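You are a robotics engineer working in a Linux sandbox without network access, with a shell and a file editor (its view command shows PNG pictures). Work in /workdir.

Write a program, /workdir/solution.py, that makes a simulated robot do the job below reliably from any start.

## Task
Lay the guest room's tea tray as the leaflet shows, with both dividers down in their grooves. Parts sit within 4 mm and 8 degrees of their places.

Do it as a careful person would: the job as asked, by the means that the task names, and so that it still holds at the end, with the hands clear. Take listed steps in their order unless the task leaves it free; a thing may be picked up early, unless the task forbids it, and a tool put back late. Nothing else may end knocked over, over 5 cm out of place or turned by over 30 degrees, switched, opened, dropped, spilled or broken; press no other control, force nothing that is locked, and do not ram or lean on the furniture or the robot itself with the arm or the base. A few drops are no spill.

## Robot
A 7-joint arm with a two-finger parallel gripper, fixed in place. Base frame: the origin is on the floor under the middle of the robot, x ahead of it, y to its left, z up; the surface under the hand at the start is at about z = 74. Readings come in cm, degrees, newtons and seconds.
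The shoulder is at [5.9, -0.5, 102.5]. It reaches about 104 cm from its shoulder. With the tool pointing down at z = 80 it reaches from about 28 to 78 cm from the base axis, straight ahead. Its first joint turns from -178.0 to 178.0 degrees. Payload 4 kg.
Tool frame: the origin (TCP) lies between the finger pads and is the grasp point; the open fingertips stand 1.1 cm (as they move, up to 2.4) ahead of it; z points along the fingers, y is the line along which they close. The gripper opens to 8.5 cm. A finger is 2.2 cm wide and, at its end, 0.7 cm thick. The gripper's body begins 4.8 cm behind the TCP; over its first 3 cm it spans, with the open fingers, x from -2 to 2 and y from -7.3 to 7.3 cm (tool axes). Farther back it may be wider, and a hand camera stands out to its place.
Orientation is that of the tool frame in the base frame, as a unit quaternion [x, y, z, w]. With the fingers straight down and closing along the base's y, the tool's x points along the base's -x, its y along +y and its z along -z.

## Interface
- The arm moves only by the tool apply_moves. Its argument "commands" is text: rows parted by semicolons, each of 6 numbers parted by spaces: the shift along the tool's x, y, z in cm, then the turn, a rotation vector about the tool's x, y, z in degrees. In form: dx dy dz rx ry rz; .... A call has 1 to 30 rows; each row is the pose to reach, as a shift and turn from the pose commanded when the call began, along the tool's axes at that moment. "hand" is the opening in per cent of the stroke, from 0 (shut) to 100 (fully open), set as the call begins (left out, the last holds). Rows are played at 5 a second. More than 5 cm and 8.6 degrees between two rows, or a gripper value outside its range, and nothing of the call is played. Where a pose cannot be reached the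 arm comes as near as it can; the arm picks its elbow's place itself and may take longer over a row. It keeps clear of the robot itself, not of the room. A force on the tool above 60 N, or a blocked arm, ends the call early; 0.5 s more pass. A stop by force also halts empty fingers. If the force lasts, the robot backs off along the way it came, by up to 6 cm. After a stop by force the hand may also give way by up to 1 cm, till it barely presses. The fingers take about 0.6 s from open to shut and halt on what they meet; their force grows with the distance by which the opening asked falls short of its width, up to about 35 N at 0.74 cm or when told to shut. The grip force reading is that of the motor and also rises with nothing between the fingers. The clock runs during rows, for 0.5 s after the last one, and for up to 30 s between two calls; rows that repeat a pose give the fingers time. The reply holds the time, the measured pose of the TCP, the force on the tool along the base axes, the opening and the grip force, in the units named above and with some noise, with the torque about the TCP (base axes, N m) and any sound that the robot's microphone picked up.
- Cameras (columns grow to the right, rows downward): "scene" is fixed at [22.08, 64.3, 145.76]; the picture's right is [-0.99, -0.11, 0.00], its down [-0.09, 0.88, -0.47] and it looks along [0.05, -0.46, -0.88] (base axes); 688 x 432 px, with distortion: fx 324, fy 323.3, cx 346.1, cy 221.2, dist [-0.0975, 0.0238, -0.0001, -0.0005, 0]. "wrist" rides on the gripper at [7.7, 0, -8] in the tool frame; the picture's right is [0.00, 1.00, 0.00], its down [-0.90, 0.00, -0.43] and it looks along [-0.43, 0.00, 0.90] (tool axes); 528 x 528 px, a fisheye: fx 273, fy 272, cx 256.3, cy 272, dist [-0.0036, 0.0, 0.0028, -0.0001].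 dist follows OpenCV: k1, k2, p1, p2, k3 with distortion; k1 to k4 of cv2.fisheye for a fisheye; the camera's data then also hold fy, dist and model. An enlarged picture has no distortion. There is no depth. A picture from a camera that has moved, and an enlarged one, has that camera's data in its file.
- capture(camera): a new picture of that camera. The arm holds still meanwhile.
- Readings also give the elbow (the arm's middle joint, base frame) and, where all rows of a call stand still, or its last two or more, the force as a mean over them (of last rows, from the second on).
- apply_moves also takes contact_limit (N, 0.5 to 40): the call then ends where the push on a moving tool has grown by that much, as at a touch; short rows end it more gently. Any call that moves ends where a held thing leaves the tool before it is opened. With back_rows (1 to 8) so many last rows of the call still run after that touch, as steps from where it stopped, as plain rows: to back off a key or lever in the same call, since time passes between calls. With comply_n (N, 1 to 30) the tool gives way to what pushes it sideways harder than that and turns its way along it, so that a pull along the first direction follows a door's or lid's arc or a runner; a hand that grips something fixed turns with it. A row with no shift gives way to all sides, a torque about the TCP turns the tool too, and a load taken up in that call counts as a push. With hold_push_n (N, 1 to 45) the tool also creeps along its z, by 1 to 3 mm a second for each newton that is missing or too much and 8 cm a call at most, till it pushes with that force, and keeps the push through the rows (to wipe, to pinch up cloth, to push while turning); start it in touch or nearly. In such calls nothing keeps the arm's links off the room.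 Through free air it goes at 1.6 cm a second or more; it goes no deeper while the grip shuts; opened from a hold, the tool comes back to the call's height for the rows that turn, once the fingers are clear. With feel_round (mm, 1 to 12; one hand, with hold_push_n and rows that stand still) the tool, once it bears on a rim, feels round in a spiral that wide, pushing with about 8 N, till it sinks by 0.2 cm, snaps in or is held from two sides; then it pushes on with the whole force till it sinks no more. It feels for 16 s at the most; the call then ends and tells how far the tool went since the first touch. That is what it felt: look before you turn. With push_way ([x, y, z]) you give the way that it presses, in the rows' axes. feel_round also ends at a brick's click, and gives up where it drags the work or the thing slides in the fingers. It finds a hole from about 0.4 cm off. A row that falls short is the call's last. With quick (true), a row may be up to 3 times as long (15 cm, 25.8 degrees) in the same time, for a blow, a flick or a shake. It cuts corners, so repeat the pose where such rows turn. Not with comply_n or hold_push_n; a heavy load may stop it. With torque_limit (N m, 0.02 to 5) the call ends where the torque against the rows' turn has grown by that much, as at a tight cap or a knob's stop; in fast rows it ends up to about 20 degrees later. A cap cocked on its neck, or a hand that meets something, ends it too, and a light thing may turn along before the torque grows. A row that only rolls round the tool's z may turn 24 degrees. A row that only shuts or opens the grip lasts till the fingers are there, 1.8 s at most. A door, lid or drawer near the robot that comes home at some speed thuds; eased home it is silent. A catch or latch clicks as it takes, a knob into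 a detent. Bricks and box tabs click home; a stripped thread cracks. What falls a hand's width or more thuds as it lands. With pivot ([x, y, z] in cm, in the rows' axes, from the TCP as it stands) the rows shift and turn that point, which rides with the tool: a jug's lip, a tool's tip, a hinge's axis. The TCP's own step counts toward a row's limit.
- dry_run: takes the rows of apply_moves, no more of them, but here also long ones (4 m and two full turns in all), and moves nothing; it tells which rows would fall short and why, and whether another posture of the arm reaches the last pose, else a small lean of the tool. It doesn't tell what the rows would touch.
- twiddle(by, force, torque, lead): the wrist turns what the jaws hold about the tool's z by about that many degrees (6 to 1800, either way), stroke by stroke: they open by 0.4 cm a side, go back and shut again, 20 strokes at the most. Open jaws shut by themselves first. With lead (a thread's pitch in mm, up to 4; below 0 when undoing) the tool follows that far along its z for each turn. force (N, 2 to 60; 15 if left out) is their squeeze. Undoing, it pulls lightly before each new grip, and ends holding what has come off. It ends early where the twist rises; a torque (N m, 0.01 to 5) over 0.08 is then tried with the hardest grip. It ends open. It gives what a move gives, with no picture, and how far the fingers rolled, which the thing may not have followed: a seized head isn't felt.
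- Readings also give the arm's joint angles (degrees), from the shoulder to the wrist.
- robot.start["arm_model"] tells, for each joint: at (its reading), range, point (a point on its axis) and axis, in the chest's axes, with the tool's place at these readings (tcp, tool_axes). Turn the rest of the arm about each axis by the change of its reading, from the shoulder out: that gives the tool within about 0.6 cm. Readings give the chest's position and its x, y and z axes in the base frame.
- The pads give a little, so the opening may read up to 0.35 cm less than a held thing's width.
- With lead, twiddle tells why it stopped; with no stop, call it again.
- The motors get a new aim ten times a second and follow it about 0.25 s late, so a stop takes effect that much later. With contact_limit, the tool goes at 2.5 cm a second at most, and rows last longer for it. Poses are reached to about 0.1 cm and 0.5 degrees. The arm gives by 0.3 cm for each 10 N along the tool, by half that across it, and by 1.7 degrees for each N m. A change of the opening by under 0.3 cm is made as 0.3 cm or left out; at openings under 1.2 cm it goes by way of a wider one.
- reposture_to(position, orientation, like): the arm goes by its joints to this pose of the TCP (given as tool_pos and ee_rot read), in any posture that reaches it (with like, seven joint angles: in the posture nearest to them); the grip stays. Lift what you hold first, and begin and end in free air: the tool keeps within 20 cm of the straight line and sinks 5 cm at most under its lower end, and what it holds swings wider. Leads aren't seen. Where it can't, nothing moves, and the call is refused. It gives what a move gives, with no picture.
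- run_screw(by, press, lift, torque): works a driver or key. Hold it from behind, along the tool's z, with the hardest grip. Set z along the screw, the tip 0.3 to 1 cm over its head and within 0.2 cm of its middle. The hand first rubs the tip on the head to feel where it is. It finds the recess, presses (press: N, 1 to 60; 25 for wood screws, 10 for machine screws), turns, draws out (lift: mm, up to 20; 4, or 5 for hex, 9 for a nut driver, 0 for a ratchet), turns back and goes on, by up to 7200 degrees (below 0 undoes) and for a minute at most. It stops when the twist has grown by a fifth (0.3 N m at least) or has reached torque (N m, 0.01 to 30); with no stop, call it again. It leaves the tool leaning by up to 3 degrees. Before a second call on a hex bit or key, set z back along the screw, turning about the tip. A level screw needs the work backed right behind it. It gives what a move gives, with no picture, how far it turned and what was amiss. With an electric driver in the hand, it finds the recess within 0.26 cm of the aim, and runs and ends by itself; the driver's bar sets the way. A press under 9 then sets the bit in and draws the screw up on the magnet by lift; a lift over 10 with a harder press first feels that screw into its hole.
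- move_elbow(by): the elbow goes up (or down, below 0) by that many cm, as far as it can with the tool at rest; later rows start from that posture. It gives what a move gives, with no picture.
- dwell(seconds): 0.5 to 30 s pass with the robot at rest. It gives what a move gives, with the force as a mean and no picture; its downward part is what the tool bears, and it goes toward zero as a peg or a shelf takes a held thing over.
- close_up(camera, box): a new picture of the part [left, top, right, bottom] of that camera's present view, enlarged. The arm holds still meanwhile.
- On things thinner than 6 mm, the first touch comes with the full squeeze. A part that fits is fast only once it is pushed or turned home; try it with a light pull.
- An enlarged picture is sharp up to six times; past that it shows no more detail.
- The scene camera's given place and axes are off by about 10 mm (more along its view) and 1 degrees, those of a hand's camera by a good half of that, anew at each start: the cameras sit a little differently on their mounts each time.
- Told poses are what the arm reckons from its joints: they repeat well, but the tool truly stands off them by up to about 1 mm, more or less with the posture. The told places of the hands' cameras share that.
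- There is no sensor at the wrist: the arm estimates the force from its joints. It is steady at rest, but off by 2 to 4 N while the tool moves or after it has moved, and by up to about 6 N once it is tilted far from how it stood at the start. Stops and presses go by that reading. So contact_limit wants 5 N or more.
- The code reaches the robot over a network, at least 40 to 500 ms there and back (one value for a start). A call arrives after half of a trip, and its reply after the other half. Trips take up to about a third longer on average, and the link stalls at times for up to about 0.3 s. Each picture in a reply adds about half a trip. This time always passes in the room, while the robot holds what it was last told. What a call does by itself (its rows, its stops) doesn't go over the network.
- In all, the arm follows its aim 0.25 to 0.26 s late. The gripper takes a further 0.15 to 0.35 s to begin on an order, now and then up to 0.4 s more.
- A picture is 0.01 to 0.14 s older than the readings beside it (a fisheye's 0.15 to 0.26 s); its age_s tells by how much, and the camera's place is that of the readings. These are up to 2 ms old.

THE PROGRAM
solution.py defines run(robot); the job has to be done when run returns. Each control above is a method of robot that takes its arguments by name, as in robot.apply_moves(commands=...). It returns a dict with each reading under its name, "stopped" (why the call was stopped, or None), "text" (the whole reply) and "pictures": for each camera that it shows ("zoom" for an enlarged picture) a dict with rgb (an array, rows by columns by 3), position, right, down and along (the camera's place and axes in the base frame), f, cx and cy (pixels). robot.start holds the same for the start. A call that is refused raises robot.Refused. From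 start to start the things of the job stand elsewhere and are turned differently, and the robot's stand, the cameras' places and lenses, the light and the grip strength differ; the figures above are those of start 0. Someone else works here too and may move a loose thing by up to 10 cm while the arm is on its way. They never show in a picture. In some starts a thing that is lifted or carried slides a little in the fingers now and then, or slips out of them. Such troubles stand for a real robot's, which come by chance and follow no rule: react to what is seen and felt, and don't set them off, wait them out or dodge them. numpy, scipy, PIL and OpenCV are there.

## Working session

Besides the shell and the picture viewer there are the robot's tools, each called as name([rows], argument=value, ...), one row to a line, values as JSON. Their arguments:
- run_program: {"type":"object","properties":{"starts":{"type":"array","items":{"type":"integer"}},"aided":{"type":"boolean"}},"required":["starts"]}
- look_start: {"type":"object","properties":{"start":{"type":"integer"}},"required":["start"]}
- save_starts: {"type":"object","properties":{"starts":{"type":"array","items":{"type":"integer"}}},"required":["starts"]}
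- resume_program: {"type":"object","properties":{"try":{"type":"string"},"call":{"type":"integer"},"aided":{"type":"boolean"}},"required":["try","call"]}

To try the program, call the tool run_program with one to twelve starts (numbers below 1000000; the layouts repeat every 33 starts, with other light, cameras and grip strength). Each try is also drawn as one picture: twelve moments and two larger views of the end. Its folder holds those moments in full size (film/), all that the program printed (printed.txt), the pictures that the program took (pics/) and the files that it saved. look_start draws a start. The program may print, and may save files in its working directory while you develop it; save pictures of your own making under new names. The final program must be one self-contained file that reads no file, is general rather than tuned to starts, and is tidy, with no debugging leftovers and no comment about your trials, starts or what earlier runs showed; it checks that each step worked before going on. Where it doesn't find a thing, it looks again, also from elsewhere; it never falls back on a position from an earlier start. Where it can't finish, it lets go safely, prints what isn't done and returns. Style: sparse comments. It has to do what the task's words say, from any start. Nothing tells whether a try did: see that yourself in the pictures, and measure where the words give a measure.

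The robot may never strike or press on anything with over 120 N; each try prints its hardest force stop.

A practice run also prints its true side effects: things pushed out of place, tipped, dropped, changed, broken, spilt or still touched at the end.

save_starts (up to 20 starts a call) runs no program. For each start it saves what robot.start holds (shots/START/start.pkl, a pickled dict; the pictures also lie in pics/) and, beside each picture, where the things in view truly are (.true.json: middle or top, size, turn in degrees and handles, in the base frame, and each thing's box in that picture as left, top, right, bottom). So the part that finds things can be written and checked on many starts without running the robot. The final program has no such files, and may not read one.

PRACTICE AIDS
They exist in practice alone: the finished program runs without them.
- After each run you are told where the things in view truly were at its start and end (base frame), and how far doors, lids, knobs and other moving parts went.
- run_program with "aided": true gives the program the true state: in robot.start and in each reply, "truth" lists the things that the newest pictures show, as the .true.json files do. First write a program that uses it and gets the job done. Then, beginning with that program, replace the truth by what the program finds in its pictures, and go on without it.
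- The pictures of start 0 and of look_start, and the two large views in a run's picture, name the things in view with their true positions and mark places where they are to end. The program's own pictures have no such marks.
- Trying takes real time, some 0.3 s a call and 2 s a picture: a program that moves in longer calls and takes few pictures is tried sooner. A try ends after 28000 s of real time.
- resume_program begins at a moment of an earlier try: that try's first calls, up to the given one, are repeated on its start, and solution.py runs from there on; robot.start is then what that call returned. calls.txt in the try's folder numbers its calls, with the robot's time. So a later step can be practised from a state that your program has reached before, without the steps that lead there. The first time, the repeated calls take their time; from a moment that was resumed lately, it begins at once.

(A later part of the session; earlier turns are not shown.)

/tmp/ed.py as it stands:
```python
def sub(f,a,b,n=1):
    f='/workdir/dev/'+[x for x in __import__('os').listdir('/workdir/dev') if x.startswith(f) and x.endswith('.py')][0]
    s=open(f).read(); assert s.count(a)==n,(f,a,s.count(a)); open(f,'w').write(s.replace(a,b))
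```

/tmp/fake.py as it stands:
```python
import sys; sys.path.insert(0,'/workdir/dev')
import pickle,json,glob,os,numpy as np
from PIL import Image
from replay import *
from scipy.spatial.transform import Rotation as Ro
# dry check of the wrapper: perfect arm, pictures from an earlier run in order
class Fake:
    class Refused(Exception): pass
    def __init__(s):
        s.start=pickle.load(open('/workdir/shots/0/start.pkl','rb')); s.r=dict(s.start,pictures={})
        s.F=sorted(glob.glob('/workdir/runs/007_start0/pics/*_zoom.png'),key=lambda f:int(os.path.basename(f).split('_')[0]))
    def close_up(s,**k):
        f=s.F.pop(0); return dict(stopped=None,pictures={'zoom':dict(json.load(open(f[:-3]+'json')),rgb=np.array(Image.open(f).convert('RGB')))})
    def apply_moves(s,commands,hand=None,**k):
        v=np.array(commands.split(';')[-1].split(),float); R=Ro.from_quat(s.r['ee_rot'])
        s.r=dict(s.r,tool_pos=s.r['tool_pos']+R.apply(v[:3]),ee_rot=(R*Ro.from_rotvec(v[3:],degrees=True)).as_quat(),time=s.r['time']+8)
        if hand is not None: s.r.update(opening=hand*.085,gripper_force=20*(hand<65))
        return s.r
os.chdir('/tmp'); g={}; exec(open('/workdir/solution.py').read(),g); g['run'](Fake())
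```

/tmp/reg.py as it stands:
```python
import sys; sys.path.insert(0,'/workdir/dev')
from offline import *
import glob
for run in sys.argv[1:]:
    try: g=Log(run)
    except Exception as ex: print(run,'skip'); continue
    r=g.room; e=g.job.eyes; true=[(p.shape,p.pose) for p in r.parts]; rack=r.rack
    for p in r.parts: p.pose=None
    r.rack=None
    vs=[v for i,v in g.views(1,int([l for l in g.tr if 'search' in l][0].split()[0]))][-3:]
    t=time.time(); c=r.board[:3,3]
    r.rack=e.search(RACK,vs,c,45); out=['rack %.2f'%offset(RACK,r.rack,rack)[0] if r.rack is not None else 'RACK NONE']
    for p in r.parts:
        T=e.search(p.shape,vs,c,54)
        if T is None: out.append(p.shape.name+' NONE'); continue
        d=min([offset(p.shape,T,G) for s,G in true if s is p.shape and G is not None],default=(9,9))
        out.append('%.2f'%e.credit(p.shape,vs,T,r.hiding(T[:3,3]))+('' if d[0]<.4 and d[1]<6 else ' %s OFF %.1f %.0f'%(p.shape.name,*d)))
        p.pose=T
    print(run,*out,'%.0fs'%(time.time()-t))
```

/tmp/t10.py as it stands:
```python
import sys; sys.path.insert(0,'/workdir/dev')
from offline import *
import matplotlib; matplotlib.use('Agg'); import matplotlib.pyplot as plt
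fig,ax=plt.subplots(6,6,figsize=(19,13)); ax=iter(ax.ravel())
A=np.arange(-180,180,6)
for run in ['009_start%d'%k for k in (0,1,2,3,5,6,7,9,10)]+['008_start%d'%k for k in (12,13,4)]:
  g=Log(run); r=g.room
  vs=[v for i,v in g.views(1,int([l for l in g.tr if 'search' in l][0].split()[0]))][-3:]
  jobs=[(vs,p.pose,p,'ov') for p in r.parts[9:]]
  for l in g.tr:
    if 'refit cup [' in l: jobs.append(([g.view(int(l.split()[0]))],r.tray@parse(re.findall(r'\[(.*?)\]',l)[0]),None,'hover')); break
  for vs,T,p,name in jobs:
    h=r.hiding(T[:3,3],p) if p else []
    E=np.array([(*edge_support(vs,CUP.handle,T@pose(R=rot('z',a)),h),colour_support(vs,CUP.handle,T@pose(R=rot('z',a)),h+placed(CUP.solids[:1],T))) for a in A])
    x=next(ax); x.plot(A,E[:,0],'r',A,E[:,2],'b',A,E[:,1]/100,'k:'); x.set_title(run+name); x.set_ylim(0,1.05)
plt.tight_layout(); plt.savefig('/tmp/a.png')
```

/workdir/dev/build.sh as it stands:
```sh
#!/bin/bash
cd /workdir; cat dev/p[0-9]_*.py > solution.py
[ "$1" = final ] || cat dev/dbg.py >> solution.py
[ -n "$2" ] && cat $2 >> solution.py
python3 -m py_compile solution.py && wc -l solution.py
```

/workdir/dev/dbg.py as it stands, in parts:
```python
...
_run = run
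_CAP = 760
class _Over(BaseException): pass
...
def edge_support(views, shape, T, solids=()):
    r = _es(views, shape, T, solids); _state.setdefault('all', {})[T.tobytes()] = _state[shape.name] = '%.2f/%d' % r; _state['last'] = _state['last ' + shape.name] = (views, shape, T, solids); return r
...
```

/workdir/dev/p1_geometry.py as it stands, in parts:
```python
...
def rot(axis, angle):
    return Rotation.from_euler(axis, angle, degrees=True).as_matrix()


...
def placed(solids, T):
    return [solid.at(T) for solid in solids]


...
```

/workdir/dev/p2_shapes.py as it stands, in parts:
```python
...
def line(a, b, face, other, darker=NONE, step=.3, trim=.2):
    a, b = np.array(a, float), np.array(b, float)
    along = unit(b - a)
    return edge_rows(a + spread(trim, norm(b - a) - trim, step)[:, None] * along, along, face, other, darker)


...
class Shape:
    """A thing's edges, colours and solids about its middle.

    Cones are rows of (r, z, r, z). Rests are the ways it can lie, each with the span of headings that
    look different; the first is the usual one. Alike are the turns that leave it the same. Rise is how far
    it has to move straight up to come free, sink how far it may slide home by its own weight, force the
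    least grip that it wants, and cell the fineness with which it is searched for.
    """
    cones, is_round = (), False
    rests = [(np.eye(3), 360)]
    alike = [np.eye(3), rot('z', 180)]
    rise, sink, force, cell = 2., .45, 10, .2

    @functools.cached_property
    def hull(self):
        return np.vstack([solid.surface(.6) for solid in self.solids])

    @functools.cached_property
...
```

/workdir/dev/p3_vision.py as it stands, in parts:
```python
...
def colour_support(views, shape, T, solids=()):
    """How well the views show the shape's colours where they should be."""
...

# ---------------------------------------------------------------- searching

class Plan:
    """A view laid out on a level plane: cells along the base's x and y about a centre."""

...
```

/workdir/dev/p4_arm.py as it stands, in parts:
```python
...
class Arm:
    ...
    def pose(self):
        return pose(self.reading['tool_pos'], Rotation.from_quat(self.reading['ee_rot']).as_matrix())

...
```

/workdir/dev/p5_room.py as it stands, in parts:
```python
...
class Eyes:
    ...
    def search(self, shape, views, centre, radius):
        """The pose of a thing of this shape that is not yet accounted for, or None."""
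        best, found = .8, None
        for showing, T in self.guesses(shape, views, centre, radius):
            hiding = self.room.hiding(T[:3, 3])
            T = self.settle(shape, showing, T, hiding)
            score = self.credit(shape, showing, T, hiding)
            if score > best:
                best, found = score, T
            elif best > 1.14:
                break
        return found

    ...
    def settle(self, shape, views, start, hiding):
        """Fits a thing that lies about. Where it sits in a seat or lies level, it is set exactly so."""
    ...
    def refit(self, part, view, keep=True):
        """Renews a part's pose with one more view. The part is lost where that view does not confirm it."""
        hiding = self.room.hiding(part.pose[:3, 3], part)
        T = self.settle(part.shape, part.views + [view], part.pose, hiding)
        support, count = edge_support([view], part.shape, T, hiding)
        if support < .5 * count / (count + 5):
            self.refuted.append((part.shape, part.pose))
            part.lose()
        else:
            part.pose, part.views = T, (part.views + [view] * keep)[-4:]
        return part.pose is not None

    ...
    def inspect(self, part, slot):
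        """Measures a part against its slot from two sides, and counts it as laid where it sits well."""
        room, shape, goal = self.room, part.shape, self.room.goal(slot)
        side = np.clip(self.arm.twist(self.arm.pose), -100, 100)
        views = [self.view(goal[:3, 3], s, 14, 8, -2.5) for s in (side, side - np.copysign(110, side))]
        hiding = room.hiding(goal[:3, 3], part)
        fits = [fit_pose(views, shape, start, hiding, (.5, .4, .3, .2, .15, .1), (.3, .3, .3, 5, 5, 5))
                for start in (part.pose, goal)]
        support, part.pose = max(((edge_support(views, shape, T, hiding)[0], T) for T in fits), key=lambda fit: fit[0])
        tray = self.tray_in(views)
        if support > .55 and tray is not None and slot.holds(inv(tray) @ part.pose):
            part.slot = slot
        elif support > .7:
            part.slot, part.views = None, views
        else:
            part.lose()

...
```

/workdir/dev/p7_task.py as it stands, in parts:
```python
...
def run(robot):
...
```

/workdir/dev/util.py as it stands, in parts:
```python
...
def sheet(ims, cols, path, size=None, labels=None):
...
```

View /tmp/a.png

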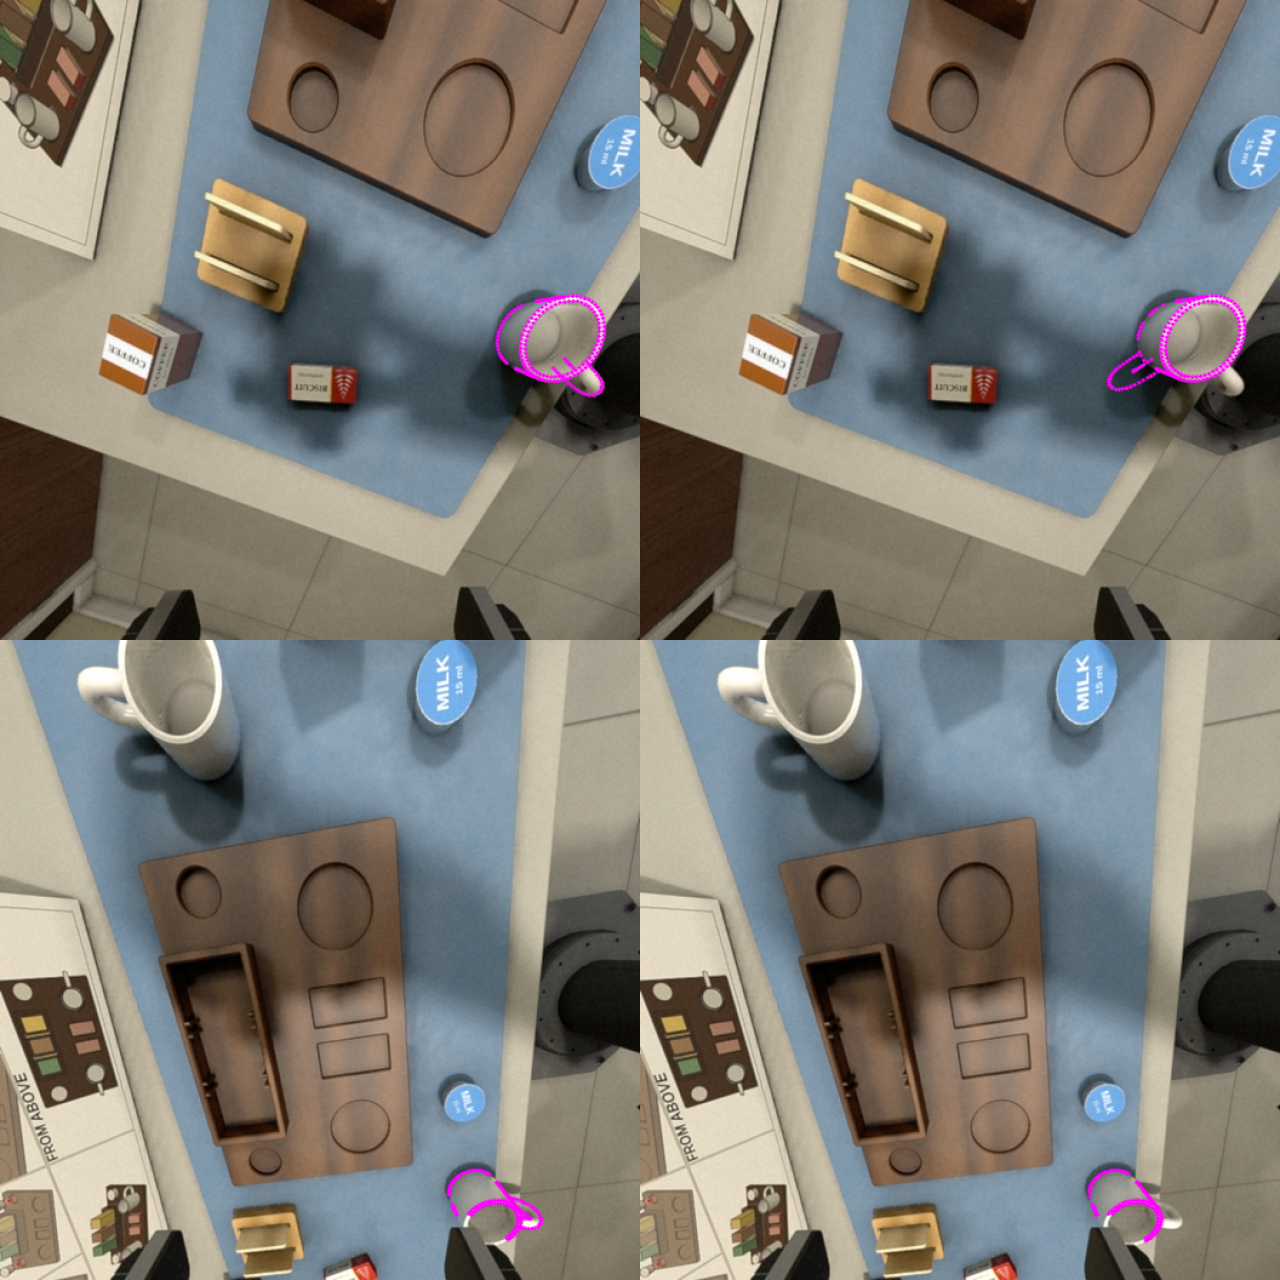

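```bash
cd /workdir; python3 - <<'E'
s=open('/tmp/t10.py').read()
s=s.replace("import matplotlib; matplotlib.use('Agg'); import matplotlib.pyplot as plt\nfig,ax=plt.subplots(6,6,figsize=(19,13)); ax=iter(ax.ravel())\n","ims=[];labs=[]\n")
s=s[:s.index("    x=next(ax)")]+"""    im=np.full((240,240,3),255,np.uint8); cv2.line(im,(120,0),(120,240),(200,200,200)); cv2.line(im,(0,120),(240,120),(200,200,200))
    for y,c in ((E[:,0],(255,0,0)),(E[:,2],(0,0,255)),(E[:,1]/100,(0,160,0))): cv2.polylines(im,[np.stack([(A+180)/1.5,235-230*y],1).astype(np.int32)],False,c,1,cv2.LINE_AA)
    ims.append(im); labs.append(run[2:]+name)
sheet(ims,8,'/tmp/a.png',240,labs)
"""
open('/tmp/t10.py','w').write(s)
E
python3 /tmp/t10.py
```

```text
(no output)
```

View /tmp/a.png

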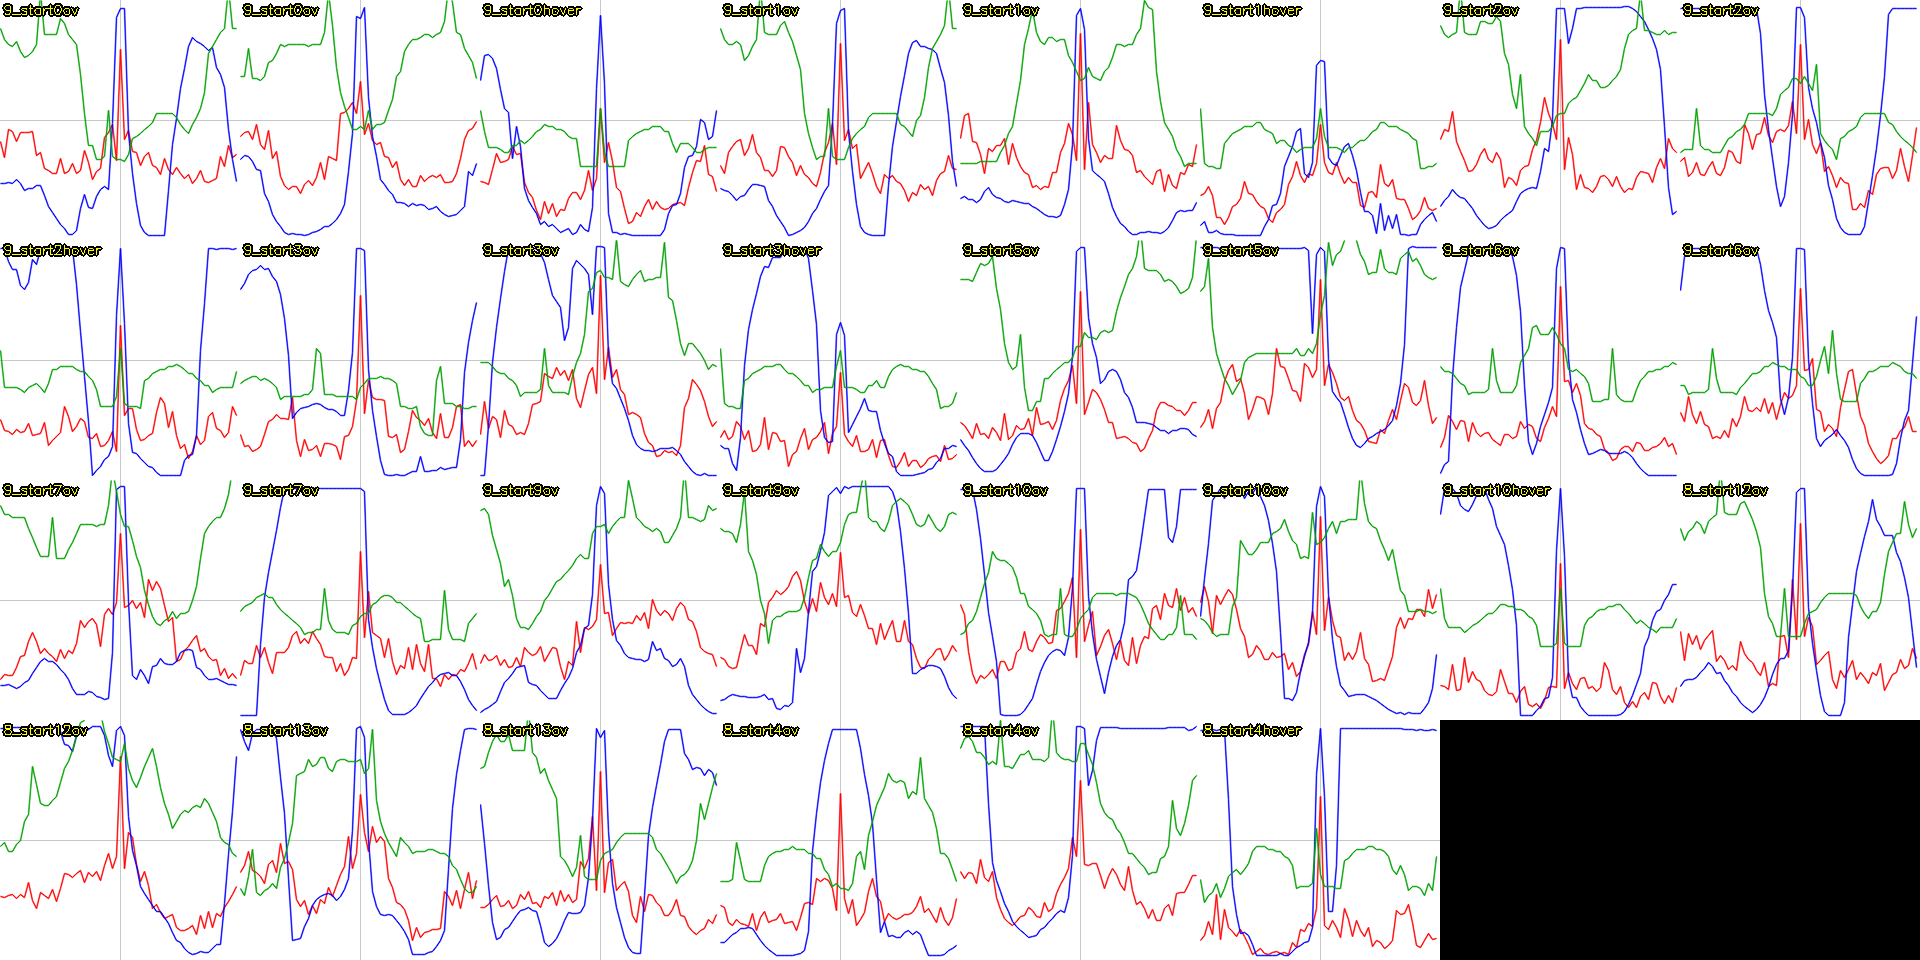

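```bash
cd /workdir; python3 - <<'E'
import sys; sys.path.insert(0,'/tmp')
from ed import sub
sub('p2',"    cones, is_round = (), False\n","    cones, is_round, handle = (), False, None\n")
sub('p3',"""

# ---------------------------------------------------------------- searching
""",'''

def true_to_handle(views, shape, T, solids):
    """The pose turned about the thing's own axis to where the views show its handle, if it has one."""
    def evidence(T):
        white = colour_support(views, shape.handle, T, solids + placed(shape.hiding, T))
        return .5 * white + (edge_support(views, shape.handle, T, solids)[0] if white > .3 else 0)

    return max((T @ pose(R=rot('z', angle)) for angle in range(0, 360, 3)), key=evidence) if shape.handle else T


# ---------------------------------------------------------------- searching
''')
sub('p5',"""                best, found = score, T
""","""                best, found = score, true_to_handle(showing, shape, T, hiding)
""")
sub('p5',"""        T = self.settle(part.shape, part.views + [view], part.pose, hiding)
        support,""","""        views = part.views + [view]
        T = true_to_handle(views, part.shape, self.settle(part.shape, views, part.pose, hiding), hiding)
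        support,""")
sub('p5',"""        support, part.pose = max(((edge_support(views, shape, T, hiding)[0], T) for T in fits), key=lambda fit: fit[0])
        tray =""","""        support, T = max(((edge_support(views, shape, T, hiding)[0], T) for T in fits), key=lambda fit: fit[0])
        part.pose = true_to_handle(views, shape, T, hiding)
        tray =""")
E
python3 /tmp/reg.py 009_start9 009_start0 008_start4; bash dev/build.sh dev; sed -i 's/_CAP = 760/_CAP = 800/' dev/dbg.py; bash dev/build.sh dev; timeout 500 python3 /tmp/fake.py; tail -30 /tmp/trace.txt | cut -c1-160
```

```text
009_start9 rack 0.03 1.24 1.24 1.26 1.16 1.28 1.24 1.18 1.22 1.26 1.21 1.24 7s
009_start0 rack 0.01 1.26 1.23 1.24 1.25 1.26 1.19 milk pot OFF 1.0 7 1.17 1.27 1.26 1.22 1.26 6s
008_start4 rack 0.02 1.21 1.21 1.25 1.23 1.27 1.07 1.10 1.26 1.19 1.20 1.22 cup OFF 0.4 0 8s
1712 solution.py
1712 solution.py
 47   240  INSPECT left divider BAD [-0.31 -0.20 -0.17 | 3.2 3.6 178.5] 0.71/67 tray [-0.01 -0.05 0.01 | 0.0 -0.0 -0.1] 0.75/457
 56   296 *** left divider: the divider was not caught
 75   392 *** left divider: the divider cannot be made out in the fingers
 94   504 *** left divider: the divider cannot be made out in the fingers
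123   656 *** left divider: the divider cannot be made out in the fingers
132   712 *** left divider: the divider cannot be taken where it lies
150   808 *** time cap
 71   376  picked open 5.304 force 20 inhand [0.00 0.00 0.00 | -0.0 -0.0 0.0]
 73   384  inhand [-0.03 -0.26 -2.89 | 0.6 4.0 2.0] 0.71 F 20 0.3s
 75   392 *** left divider: the divider cannot be made out in the fingers
 84   448  plan divider cost 1/0 w 5.6 gap 0.90 lean 0 0 twist 64 85 to [-2.60 5.80 4.50 | 0.0 0.0 180.0] 0.0s
 87   464  refit divider [-24.34 7.50 3.10 | 0.0 -0.0 179.9] 0.00/0
 90   488  picked open 5.304 force 20 inhand [-0.00 0.00 0.00 | 0.0 0.0 -0.0]
 92   496  inhand [-0.37 -0.20 -1.89 | -1.2 21.9 -1.7] 0.65 F 20 0.3s
 94   504 *** left divider: the divider cannot be made out in the fingers
 96   512  inhand [-1.31 -0.23 -4.78 | -1.3 21.9 -1.9] 0.85 F 20 0.1s
 98   520  inhand [-1.52 -0.29 -8.01 | -1.9 8.4 -1.4] 0.66 F 20 0.3s
100   528  inhand [-1.82 -0.21 -11.28 | -2.9 8.9 -1.1] 0.83 F 20 0.3s
102   536  inhand [-2.10 -0.38 -14.36 | -2.7 10.3 -1.1] 0.65 F 20 0.3s
103   544  lined [0.00 -0.00 0.00 | -0.0 -0.0 -0.0] tray [-0.06 -0.00 -0.00 | 0.0 -0.0 -0.0] 0.79/433
105   560  lowered -0.08 [0.00 0.00 -0.08 | -0.0 -0.0 -0.0] [0.0, 0.0, 0.0]
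109   584  plan divider cost 1/0 w 5.6 gap 0.90 lean 0 0 twist 64 85 to [-2.60 5.80 4.50 | 0.0 0.0 180.0] 0.0s
112   600  refit divider [-24.34 7.50 3.10 | 0.0 -0.0 179.9] 0.00/0
115   624  picked open 5.304 force 20 inhand [0.00 0.00 0.00 | -0.0 -0.0 0.0]
117   632  inhand [-0.02 -0.02 -1.39 | -0.2 -0.1 -0.2] 0.90 F 20 0.1s
119   640  inhand [-0.10 -0.01 -2.76 | -0.6 0.5 -0.0] 0.89 F 20 0.1s
121   648  inhand [-0.68 -0.20 -5.55 | -1.1 9.9 0.4] 0.64 F 20 0.3s
123   656 *** left divider: the divider cannot be made out in the fingers
132   712  plan none 0.0s
132   712  plan none 0.0s
132   712 *** left divider: the divider cannot be taken where it lies
139   744  search divider [-20.73 7.48 3.10 | -0.0 -0.0 179.9] 0.79 0.63 1.4s
141   752  plan divider cost 1/0 w 5.6 gap 0.90 lean 0 0 twist 67 85 to [-2.60 5.80 4.50 | 0.0 0.0 180.0] 0.0s
144   768  refit divider [-20.71 7.48 3.10 | -0.0 -0.0 179.9] 0.74/53
147   792  picked open 5.304 force 20 inhand [-0.00 0.00 -0.00 | -0.0 -0.0 0.0]
149   800  inhand [-0.15 -0.08 -2.76 | -1.6 12.1 2.0] 0.65 F 20 0.3s
150   808 *** time cap
```

run_program(starts=[2,4,5,6,7,8,9,12,13])

```text
start 2: the program ran to its end; ended at 571 s after 252 calls; force stops 0; side effects: none; picture: runs/010_start2/film.png
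truly, at the start (base frame, cm): divider middle [29.1, 53.6, 78.0], turned -45.0 degrees; small cup middle [9.3, 39.6, 78.1], turned 10.0 degrees; milk pot middle [15.6, 60.5, 76.2], turned 70.0 degrees; biscuit carton middle [10.4, 56.7, 75.6], turned -45.0 degrees; divider middle [31.7, 51.1, 78.0], turned -45.0 degrees; small cup middle [65.8, 21.9, 78.1], turned -37.0 degrees; milk pot middle [45.3, 2.8, 76.2], turned -86.0 degrees; biscuit carton middle [53.7, 0.7, 75.8], turned 58.0 degrees; tea stick carton middle [59.2, 9.7, 79.3], turned -13.0 degrees; coffee stick carton middle [24.3, 62.3, 79.3], turned -156.0 degrees; sugar stick carton middle [65.3, 6.7, 79.3], turned -62.0 degrees; tea tray middle [41.0, 31.1, 77.4], turned -45.0 degrees; blue work board middle [39.2, 29.3, 75.4], turned -45.0 degrees; tea tray leaflet middle [57.3, 54.9, 87.3], turned -46.0 degrees
truly, at the end (base frame, cm): divider middle [46.9, 33.4, 79.4], turned -45.0 degrees; small cup middle [29.4, 36.0, 79.2], turned 135.0 degrees; milk pot middle [36.3, 44.0, 77.0], turned 43.0 degrees; biscuit carton middle [35.8, 29.3, 76.8], turned -135.0 degrees; divider middle [43.3, 37.1, 79.4], turned -45.0 degrees; small cup middle [45.9, 19.5, 79.2], turned -45.0 degrees; milk pot middle [53.9, 26.5, 77.0], turned -66.0 degrees; biscuit carton middle [39.2, 25.8, 76.8], turned 45.0 degrees; tea stick carton middle [41.4, 38.8, 81.3], turned -45.0 degrees; coffee stick carton middle [45.1, 35.2, 81.3], turned 135.0 degrees; sugar stick carton middle [48.9, 31.4, 81.3], turned -45.0 degrees; tea tray middle [41.0, 31.1, 77.4], turned -45.0 degrees; blue work board middle [39.2, 29.3, 75.4], turned -45.0 degrees; tea tray leaflet middle [57.3, 54.9, 87.3], turned -46.0 degrees;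 towel middle [84.2, 21.5, 76.4], its own corners [[88.5, 31.7, 74.3], [93.5, 21.5, 74.3], [85.7, 9.2, 76.9], [78.0, 29.5, 74.5]], 24% lying open
141   330 *** right milk pot: the milk pot slipped out
252   570 *** The tray is laid.

start 4: the program ran to its end; ended at 573 s after 245 calls; force stops 0; side effects: none; picture: runs/010_start4/film.png
truly, at the start (base frame, cm): divider middle [32.7, 50.1, 78.0], turned -45.0 degrees; small cup middle [38.0, 8.3, 78.1], turned 101.0 degrees; milk pot middle [6.8, 46.9, 75.7], turned -151.0 degrees; biscuit carton middle [16.1, 38.0, 75.8], turned 54.0 degrees; divider middle [35.2, 47.5, 78.0], turned -45.0 degrees; small cup middle [72.7, 13.9, 78.1], turned 40.0 degrees; milk pot middle [50.5, 0.7, 76.2], turned 157.0 degrees; biscuit carton middle [57.9, -3.9, 75.8], turned -127.0 degrees; tea stick carton middle [62.6, 3.1, 79.3], turned 27.0 degrees; coffee stick carton middle [26.2, 39.2, 79.3], turned 107.0 degrees; sugar stick carton middle [56.9, 9.5, 79.3], turned -39.0 degrees; tea tray middle [44.5, 27.6, 77.4], turned -45.0 degrees; blue work board middle [42.8, 25.8, 75.4], turned -45.0 degrees
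truly, at the end (base frame, cm): divider middle [50.6, 29.9, 79.4], turned -45.0 degrees; small cup middle [32.9, 32.4, 79.2], turned 137.0 degrees; milk pot middle [39.9, 40.4, 77.0], turned -179.0 degrees; biscuit carton middle [39.4, 25.8, 76.8], turned 44.0 degrees; divider middle [46.8, 33.5, 79.4], turned -45.0 degrees; small cup middle [49.4, 16.1, 79.2], turned -45.0 degrees; milk pot middle [57.3, 22.9, 77.0], turned 172.0 degrees; biscuit carton middle [42.8, 22.3, 76.8], turned -135.0 degrees; tea stick carton middle [44.9, 35.5, 81.3], turned 135.0 degrees; coffee stick carton middle [48.6, 31.6, 81.3], turned 134.0 degrees; sugar stick carton middle [52.5, 28.0, 81.3], turned -45.0 degrees; tea tray middle [44.5, 27.6, 77.4], turned -45.0 degrees; blue work board middle [42.8, 25.8, 75.4], turned -45.0 degrees; tea tray leaflet middle [59.7, 53.2, 87.3], turned -39.0 degrees
245   572 *** The tray is laid.

start 5: the program ran to its end; ended at 475 s after 249 calls; force stops 0; side effects: none; picture: runs/010_start5/film.png
truly, at the start (base frame, cm): divider middle [39.7, 50.1, 78.0], turned -45.0 degrees; small cup middle [30.8, 21.8, 78.1], turned -12.0 degrees; milk pot middle [27.4, 55.9, 76.2], turned 135.0 degrees; biscuit carton middle [18.1, 39.0, 75.8], turned -70.0 degrees; divider middle [42.3, 47.5, 78.0], turned -45.0 degrees; small cup middle [75.5, 14.2, 78.1], turned -11.0 degrees; milk pot middle [56.9, 3.2, 76.2], turned -45.0 degrees; biscuit carton middle [68.7, -2.5, 75.8], turned -24.0 degrees; tea stick carton middle [72.8, 4.2, 79.3], turned -49.0 degrees; coffee stick carton middle [28.1, 67.0, 75.7], turned 115.0 degrees; sugar stick carton middle [64.1, 7.1, 79.3], turned 47.0 degrees; tea tray middle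 [51.6, 27.6, 77.4], turned -45.0 degrees; blue work board middle [49.9, 25.8, 75.4], turned -45.0 degrees; tea tray leaflet middle [70.2, 53.7, 87.3], turned -31.0 degrees
truly, at the end (base frame, cm): divider middle [57.6, 29.9, 79.4], turned -45.0 degrees; small cup middle [40.0, 32.3, 79.2], turned 135.0 degrees; milk pot middle [46.8, 40.5, 77.0], turned 108.0 degrees; biscuit carton middle [46.5, 25.7, 76.8], turned -134.0 degrees; divider middle [54.0, 33.6, 79.4], turned -45.0 degrees; small cup middle [56.4, 15.8, 79.2], turned -45.0 degrees; milk pot middle [64.5, 22.9, 77.0], turned -30.0 degrees; biscuit carton middle [49.7, 22.4, 76.8], turned 45.0 degrees; tea stick carton middle [52.1, 35.3, 81.3], turned -45.0 degrees; coffee stick carton middle [55.7, 31.7, 81.3], turned -44.0 degrees; sugar stick carton middle [59.5, 28.1, 81.3], turned 135.0 degrees; tea tray middle [51.6, 27.6, 77.4], turned -45.0 degrees; blue work board middle [49.9, 25.8, 75.4], turned -45.0 degrees; tea tray leaflet middle [70.2, 53.7, 87.3], turned -31.0 degrees; towel middle [94.8, 18.0, 76.4], its own corners [[99.2, 28.1, 74.3], [104.1, 17.9, 74.3], [96.3, 5.6, 76.9], [88.6, 26.0, 74.5]], 24% lying open
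249   474 *** The tray is laid.

start 6: the program ran to its end; ended at 619 s after 271 calls; force stops 0; side effects: tea biscuit broken; picture: runs/010_start6/film.png
truly, at the start (base frame, cm): divider middle [36.2, 53.6, 78.0], turned -45.0 degrees; small cup middle [15.9, 41.4, 78.1], turned -25.0 degrees; milk pot middle [28.5, 29.8, 76.2], turned 169.0 degrees; biscuit carton middle [39.5, 61.7, 75.6], turned -155.0 degrees; divider middle [38.7, 51.1, 78.0], turned -45.0 degrees; small cup middle [74.7, 15.8, 78.1], turned 155.0 degrees; milk pot middle [53.4, 6.7, 76.2], turned -45.0 degrees; biscuit carton middle [57.8, 1.6, 75.8], turned 1.0 degrees; tea stick carton middle [65.3, 6.7, 79.3], turned 117.0 degrees; coffee stick carton middle [19.7, 56.2, 79.3], turned -130.0 degrees; sugar stick carton middle [58.6, 11.2, 79.3], turned -62.0 degrees; blue work board middle [46.3, 29.3, 75.4], turned -45.0 degrees; tea tray middle [48.1, 31.1, 77.4], turned -45.0 degrees
truly, at the end (base frame, cm): divider middle [54.0, 33.3, 79.4], turned -45.0 degrees; small cup middle [36.3, 36.0, 79.2], turned 137.0 degrees; milk pot middle [43.5, 44.0, 77.0], turned 164.0 degrees; biscuit carton middle [46.3, 26.1, 76.8], turned -135.0 degrees; divider middle [50.2, 37.0, 79.4], turned -45.0 degrees; small cup middle [52.9, 19.4, 79.2], turned -45.0 degrees; milk pot middle [60.8, 26.4, 77.0], turned -29.0 degrees; biscuit carton middle [42.9, 29.4, 76.8], turned 45.0 degrees; tea stick carton middle [48.5, 38.9, 81.3], turned 135.0 degrees; coffee stick carton middle [52.2, 35.2, 81.3], turned 135.0 degrees; sugar stick carton middle [55.9, 31.5, 81.3], turned -45.0 degrees; tea tray middle [48.1, 31.1, 77.4], turned -45.0 degrees; blue work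 board middle [46.3, 29.3, 75.4], turned -45.0 degrees; tea tray leaflet middle [72.0, 50.0, 87.3], turned -36.0 degrees; towel middle [91.2, 21.5, 76.4], its own corners [[95.6, 31.7, 74.3], [100.6, 21.5, 74.3], [92.8, 9.2, 76.9], [85.1, 29.5, 74.5]], 24% lying open
239   543 *** right cup: the cup slipped out
271   619 *** The tray is laid.

start 7: the program ran to its end; ended at 505 s after 269 calls; force stops 0; side effects: none; picture: runs/010_start7/film.png
truly, at the start (base frame, cm): divider middle [32.7, 64.2, 78.0], turned -45.0 degrees; small cup middle [23.3, 53.8, 78.1], turned 69.0 degrees; milk pot middle [21.1, 63.6, 76.2], turned -49.0 degrees; biscuit carton middle [15.4, 67.3, 75.8], turned 22.0 degrees; divider middle [35.2, 61.7, 78.0], turned -45.0 degrees; small cup middle [73.0, 29.2, 78.1], turned 118.0 degrees; milk pot middle [49.9, 17.3, 76.2], turned -45.0 degrees; biscuit carton middle [59.4, 13.2, 75.8], turned -85.0 degrees; tea stick carton middle [63.0, 18.3, 79.3], turned 47.0 degrees; coffee stick carton middle [30.1, 75.7, 79.3], turned 139.0 degrees; sugar stick carton middle [64.1, 26.2, 79.3], turned 166.0 degrees; tea tray middle [44.5, 41.7, 77.4], turned -45.0 degrees; blue work board middle [42.8, 40.0, 75.4], turned -45.0 degrees
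truly, at the end (base frame, cm): divider middle [50.6, 44.0, 79.4], turned -45.0 degrees; small cup middle [33.0, 46.5, 79.2], turned 135.0 degrees; milk pot middle [40.0, 54.5, 77.0], turned -74.0 degrees; biscuit carton middle [39.4, 40.0, 76.8], turned 45.0 degrees; divider middle [46.8, 47.7, 79.4], turned -45.0 degrees; small cup middle [49.4, 30.0, 79.2], turned -45.0 degrees; milk pot middle [57.4, 37.0, 77.0], turned -28.0 degrees; biscuit carton middle [42.8, 36.5, 76.8], turned -135.0 degrees; tea stick carton middle [44.9, 49.5, 81.3], turned 135.0 degrees; coffee stick carton middle [48.7, 45.8, 81.3], turned 135.0 degrees; sugar stick carton middle [52.3, 42.1, 81.3], turned 135.0 degrees; tea tray middle [44.5, 41.7, 77.4], turned -45.0 degrees; blue work board middle [42.8, 40.0, 75.4], turned -45.0 degrees; tea tray leaflet middle [64.5, 64.7, 87.3], turned -39.0 degrees; towel middle [87.7, 32.1, 76.4], its own corners [[92.1, 42.3, 74.3], [97.0, 32.1, 74.3], [89.3, 19.8, 76.9], [81.5, 40.1, 74.5]], 24% lying open
 65   123 *** tea carton: the tea carton slipped out
269   505 *** The tray is laid.

start 8: the program ran to its end; ended at 458 s after 258 calls; force stops 0; side effects: none; picture: runs/010_start8/film.png
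truly, at the start (base frame, cm): divider middle [43.3, 53.6, 78.0], turned -45.0 degrees; small cup middle [37.0, 22.3, 78.1], turned -82.0 degrees; milk pot middle [35.2, 59.7, 76.2], turned 164.0 degrees; biscuit carton middle [21.1, 42.4, 75.8], turned 80.0 degrees; divider middle [45.8, 51.1, 78.0], turned -45.0 degrees; small cup middle [84.4, 13.1, 78.1], turned 120.0 degrees; milk pot middle [61.8, 3.8, 76.2], turned 73.0 degrees; biscuit carton middle [71.8, 0.3, 75.8], turned -124.0 degrees; tea stick carton middle [72.6, 15.5, 79.3], turned 59.0 degrees; coffee stick carton middle [28.8, 33.3, 79.3], turned 30.0 degrees; sugar stick carton middle [65.1, 10.8, 79.3], turned -113.0 degrees
truly, at the end (base frame, cm): divider middle [61.1, 33.4, 79.4], turned -45.0 degrees; small cup middle [43.5, 35.9, 79.2], turned 135.0 degrees; milk pot middle [50.5, 43.9, 77.0], turned 138.0 degrees; biscuit carton middle [50.0, 29.4, 76.8], turned 45.0 degrees; divider middle [57.4, 37.1, 79.4], turned -45.0 degrees; small cup middle [59.9, 19.6, 79.2], turned -45.0 degrees; milk pot middle [68.0, 26.4, 77.0], turned 90.0 degrees; biscuit carton middle [53.4, 25.8, 76.8], turned -135.0 degrees; tea stick carton middle [55.5, 38.9, 81.3], turned 135.0 degrees; coffee stick carton middle [59.2, 35.2, 81.3], turned -45.0 degrees; sugar stick carton middle [62.9, 31.6, 81.3], turned -45.0 degrees; tea tray middle [55.2, 31.1, 77.4], turned -45.0 degrees; blue work board middle [53.4, 29.3, 75.4], turned -45.0 degrees; tea tray leaflet middle [75.3, 52.5, 87.3], turned -46.0 degrees; towel middle [98.3, 21.5, 76.4], its own corners [[102.7, 31.7, 74.3], [107.6, 21.5, 74.3], [99.9, 9.2, 76.9], [92.1, 29.5, 74.5]], 24% lying open
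172   312  INSPECT left biscuit carton BAD [0.16 0.00 0.19 | -0.7 -4.5 0.2] 0.92/209 tray [-0.02 0.01 0.01 | -0.0 0.0 0.0] 0.85/317
258   458 *** The tray is laid.

start 9: the program ran to its end; ended at 654 s after 352 calls; force stops 0; side effects: none; picture: runs/010_start9/film.png
truly, at the start (base frame, cm): divider middle [43.3, 60.7, 78.0], turned -45.0 degrees; small cup middle [27.5, 39.6, 78.1], turned -154.0 degrees; milk pot middle [38.7, 33.3, 76.2], turned 150.0 degrees; biscuit carton middle [32.8, 58.5, 75.8], turned 63.0 degrees; divider middle [45.8, 58.1, 78.0], turned -45.0 degrees; small cup middle [74.5, 25.9, 78.1], turned 34.0 degrees; milk pot middle [60.5, 13.8, 76.2], turned -45.0 degrees; biscuit carton middle [85.1, 19.9, 75.8], turned -125.0 degrees; tea stick carton middle [70.1, 14.1, 79.3], turned -31.0 degrees; coffee stick carton middle [41.0, 69.7, 79.3], turned 39.0 degrees; sugar stick carton middle [62.9, 7.5, 79.3], turned -11.0 degrees; blue work board middle [53.4, 36.4, 75.4], turned -45.0 degrees; tea tray middle [55.2, 38.2, 77.4], turned -45.0 degrees
truly, at the end (base frame, cm): divider middle [61.2, 40.5, 79.4], turned -45.0 degrees; small cup middle [43.5, 43.1, 79.2], turned 134.0 degrees; milk pot middle [50.6, 51.0, 77.0], turned 145.0 degrees; biscuit carton middle [50.0, 36.4, 76.8], turned 45.0 degrees; divider middle [57.4, 44.1, 79.4], turned -45.0 degrees; small cup middle [60.0, 26.6, 79.2], turned -45.0 degrees; milk pot middle [68.0, 33.5, 77.0], turned -29.0 degrees; biscuit carton middle [53.4, 33.0, 76.8], turned -135.0 degrees; tea stick carton middle [55.5, 46.1, 81.3], turned -45.0 degrees; coffee stick carton middle [59.3, 42.4, 81.3], turned -45.0 degrees; sugar stick carton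 middle [62.9, 38.6, 81.3], turned -45.0 degrees; tea tray middle [55.2, 38.2, 77.4], turned -45.0 degrees; blue work board middle [53.4, 36.4, 75.4], turned -45.0 degrees; tea tray leaflet middle [70.9, 62.6, 87.3], turned -51.0 degrees
258   480  INSPECT left divider BAD [-0.18 0.14 -0.01 | 4.1 2.0 1.7] 0.84/53 tray [-0.03 -0.02 0.01 | 0.0 0.0 -0.0] 0.83/384
258   480 *** left cup: the cup does not go down
288   540 *** left cup: the cup slipped out
352   654 *** The tray is laid.

start 12: the program ran to its end; ended at 499 s after 267 calls; force stops 0; side effects: none; picture: runs/010_start12/film.png
truly, at the start (base frame, cm): divider middle [36.2, 67.7, 78.0], turned -45.0 degrees; small cup middle [35.6, 33.0, 78.1], turned -34.0 degrees; milk pot middle [23.3, 60.3, 76.2], turned 63.0 degrees; biscuit carton middle [8.1, 61.8, 75.6], turned 18.0 degrees; divider middle [38.8, 65.2, 78.0], turned -45.0 degrees; small cup middle [71.1, 32.6, 78.1], turned -75.0 degrees; milk pot middle [58.6, 20.3, 76.2], turned -131.0 degrees; biscuit carton middle [59.8, 9.6, 75.8], turned 162.0 degrees; tea stick carton middle [54.4, 15.3, 79.3], turned 121.0 degrees; coffee stick carton middle [18.6, 48.6, 79.3], turned 104.0 degrees; sugar stick carton middle [64.8, 25.0, 79.3], turned -53.0 degrees; tea tray middle [48.1, 45.3, 77.4], turned -45.0 degrees; blue work board middle [46.3, 43.5, 75.4], turned -45.0 degrees
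truly, at the end (base frame, cm): divider middle [54.0, 47.5, 79.4], turned -45.0 degrees; small cup middle [36.5, 50.1, 79.2], turned 135.0 degrees; milk pot middle [43.5, 58.1, 77.0], turned 41.0 degrees; biscuit carton middle [43.0, 43.5, 76.8], turned 45.0 degrees; divider middle [50.3, 51.3, 79.4], turned -45.0 degrees; small cup middle [52.9, 33.5, 79.2], turned -45.0 degrees; milk pot middle [61.0, 40.6, 77.0], turned -115.0 degrees; biscuit carton middle [46.2, 40.1, 76.8], turned -137.0 degrees; tea stick carton middle [48.5, 53.0, 81.3], turned 135.0 degrees; coffee stick carton middle [52.2, 49.4, 81.3], turned 134.0 degrees; sugar stick carton middle [55.9, 45.7, 81.3], turned -45.0 degrees; tea tray middle [48.1, 45.3, 77.4], turned -45.0 degrees; blue work board middle [46.3, 43.5, 75.4], turned -45.0 degrees; tea tray leaflet middle [62.3, 74.0, 87.3], turned -53.0 degrees; towel middle [91.2, 35.6, 76.4], its own corners [[95.6, 45.8, 74.3], [100.6, 35.6, 74.3], [92.8, 23.3, 76.9], [85.1, 43.7, 74.5]], 24% lying open
155   297 *** left biscuit carton: the biscuit carton is no longer there
181   348  INSPECT left biscuit carton BAD [0.13 0.03 0.23 | 1.2 -4.4 -0.5] 0.89/212 tray [0.01 -0.00 0.01 | -0.0 0.0 -0.1] 0.79/327
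267   499 *** The tray is laid.

start 13: the program ran to its end; ended at 516 s after 258 calls; force stops 0; side effects: none; picture: runs/010_start13/film.png
truly, at the start (base frame, cm): divider middle [39.7, 57.1, 78.0], turned -45.0 degrees; small cup middle [24.3, 44.3, 78.1], turned 32.0 degrees; milk pot middle [22.8, 57.4, 76.2], turned 126.0 degrees; biscuit carton middle [15.2, 54.4, 75.6], turned -96.0 degrees; divider middle [42.3, 54.6, 78.0], turned -45.0 degrees; small cup middle [77.5, 19.8, 78.1], turned -87.0 degrees; milk pot middle [56.9, 10.3, 76.2], turned -45.0 degrees; biscuit carton middle [61.9, 2.5, 75.8], turned -102.0 degrees; tea stick carton middle [70.7, 4.7, 79.3], turned 15.0 degrees; coffee stick carton middle [33.7, 51.8, 79.3], turned -136.0 degrees; sugar stick carton middle [64.0, 16.6, 79.3], turned -39.0 degrees; blue work board middle [49.9, 32.9, 75.4], turned -45.0 degrees; tea tray middle [51.6, 34.6, 77.4], turned -45.0 degrees
truly, at the end (base frame, cm): divider middle [57.6, 36.8, 79.4], turned -45.0 degrees; small cup middle [40.0, 39.6, 79.2], turned 135.0 degrees; milk pot middle [47.1, 47.4, 77.0], turned 101.0 degrees; biscuit carton middle [46.5, 32.8, 76.8], turned -134.0 degrees; divider middle [53.9, 40.5, 79.4], turned -45.0 degrees; small cup middle [56.5, 23.1, 79.2], turned -45.0 degrees; milk pot middle [64.5, 30.0, 77.0], turned -25.0 degrees; biscuit carton middle [49.9, 29.4, 76.8], turned -135.0 degrees; tea stick carton middle [52.0, 42.4, 81.3], turned 135.0 degrees; coffee stick carton middle [55.7, 38.6, 81.3], turned 135.0 degrees; sugar stick carton middle [59.3, 35.0, 81.3], turned -44.0 degrees; tea tray middle [51.6, 34.6, 77.4], turned -45.0 degrees; blue work board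 middle [49.9, 32.9, 75.4], turned -45.0 degrees; tea tray leaflet middle [71.8, 59.6, 87.3], turned -47.0 degrees; towel middle [94.8, 25.0, 76.4], its own corners [[99.2, 35.2, 74.3], [104.1, 25.0, 74.3], [96.3, 12.7, 76.9], [88.6, 33.0, 74.5]], 24% lying open
144   294 *** right milk pot: the milk pot was not caught
258   516 *** The tray is laid.
```

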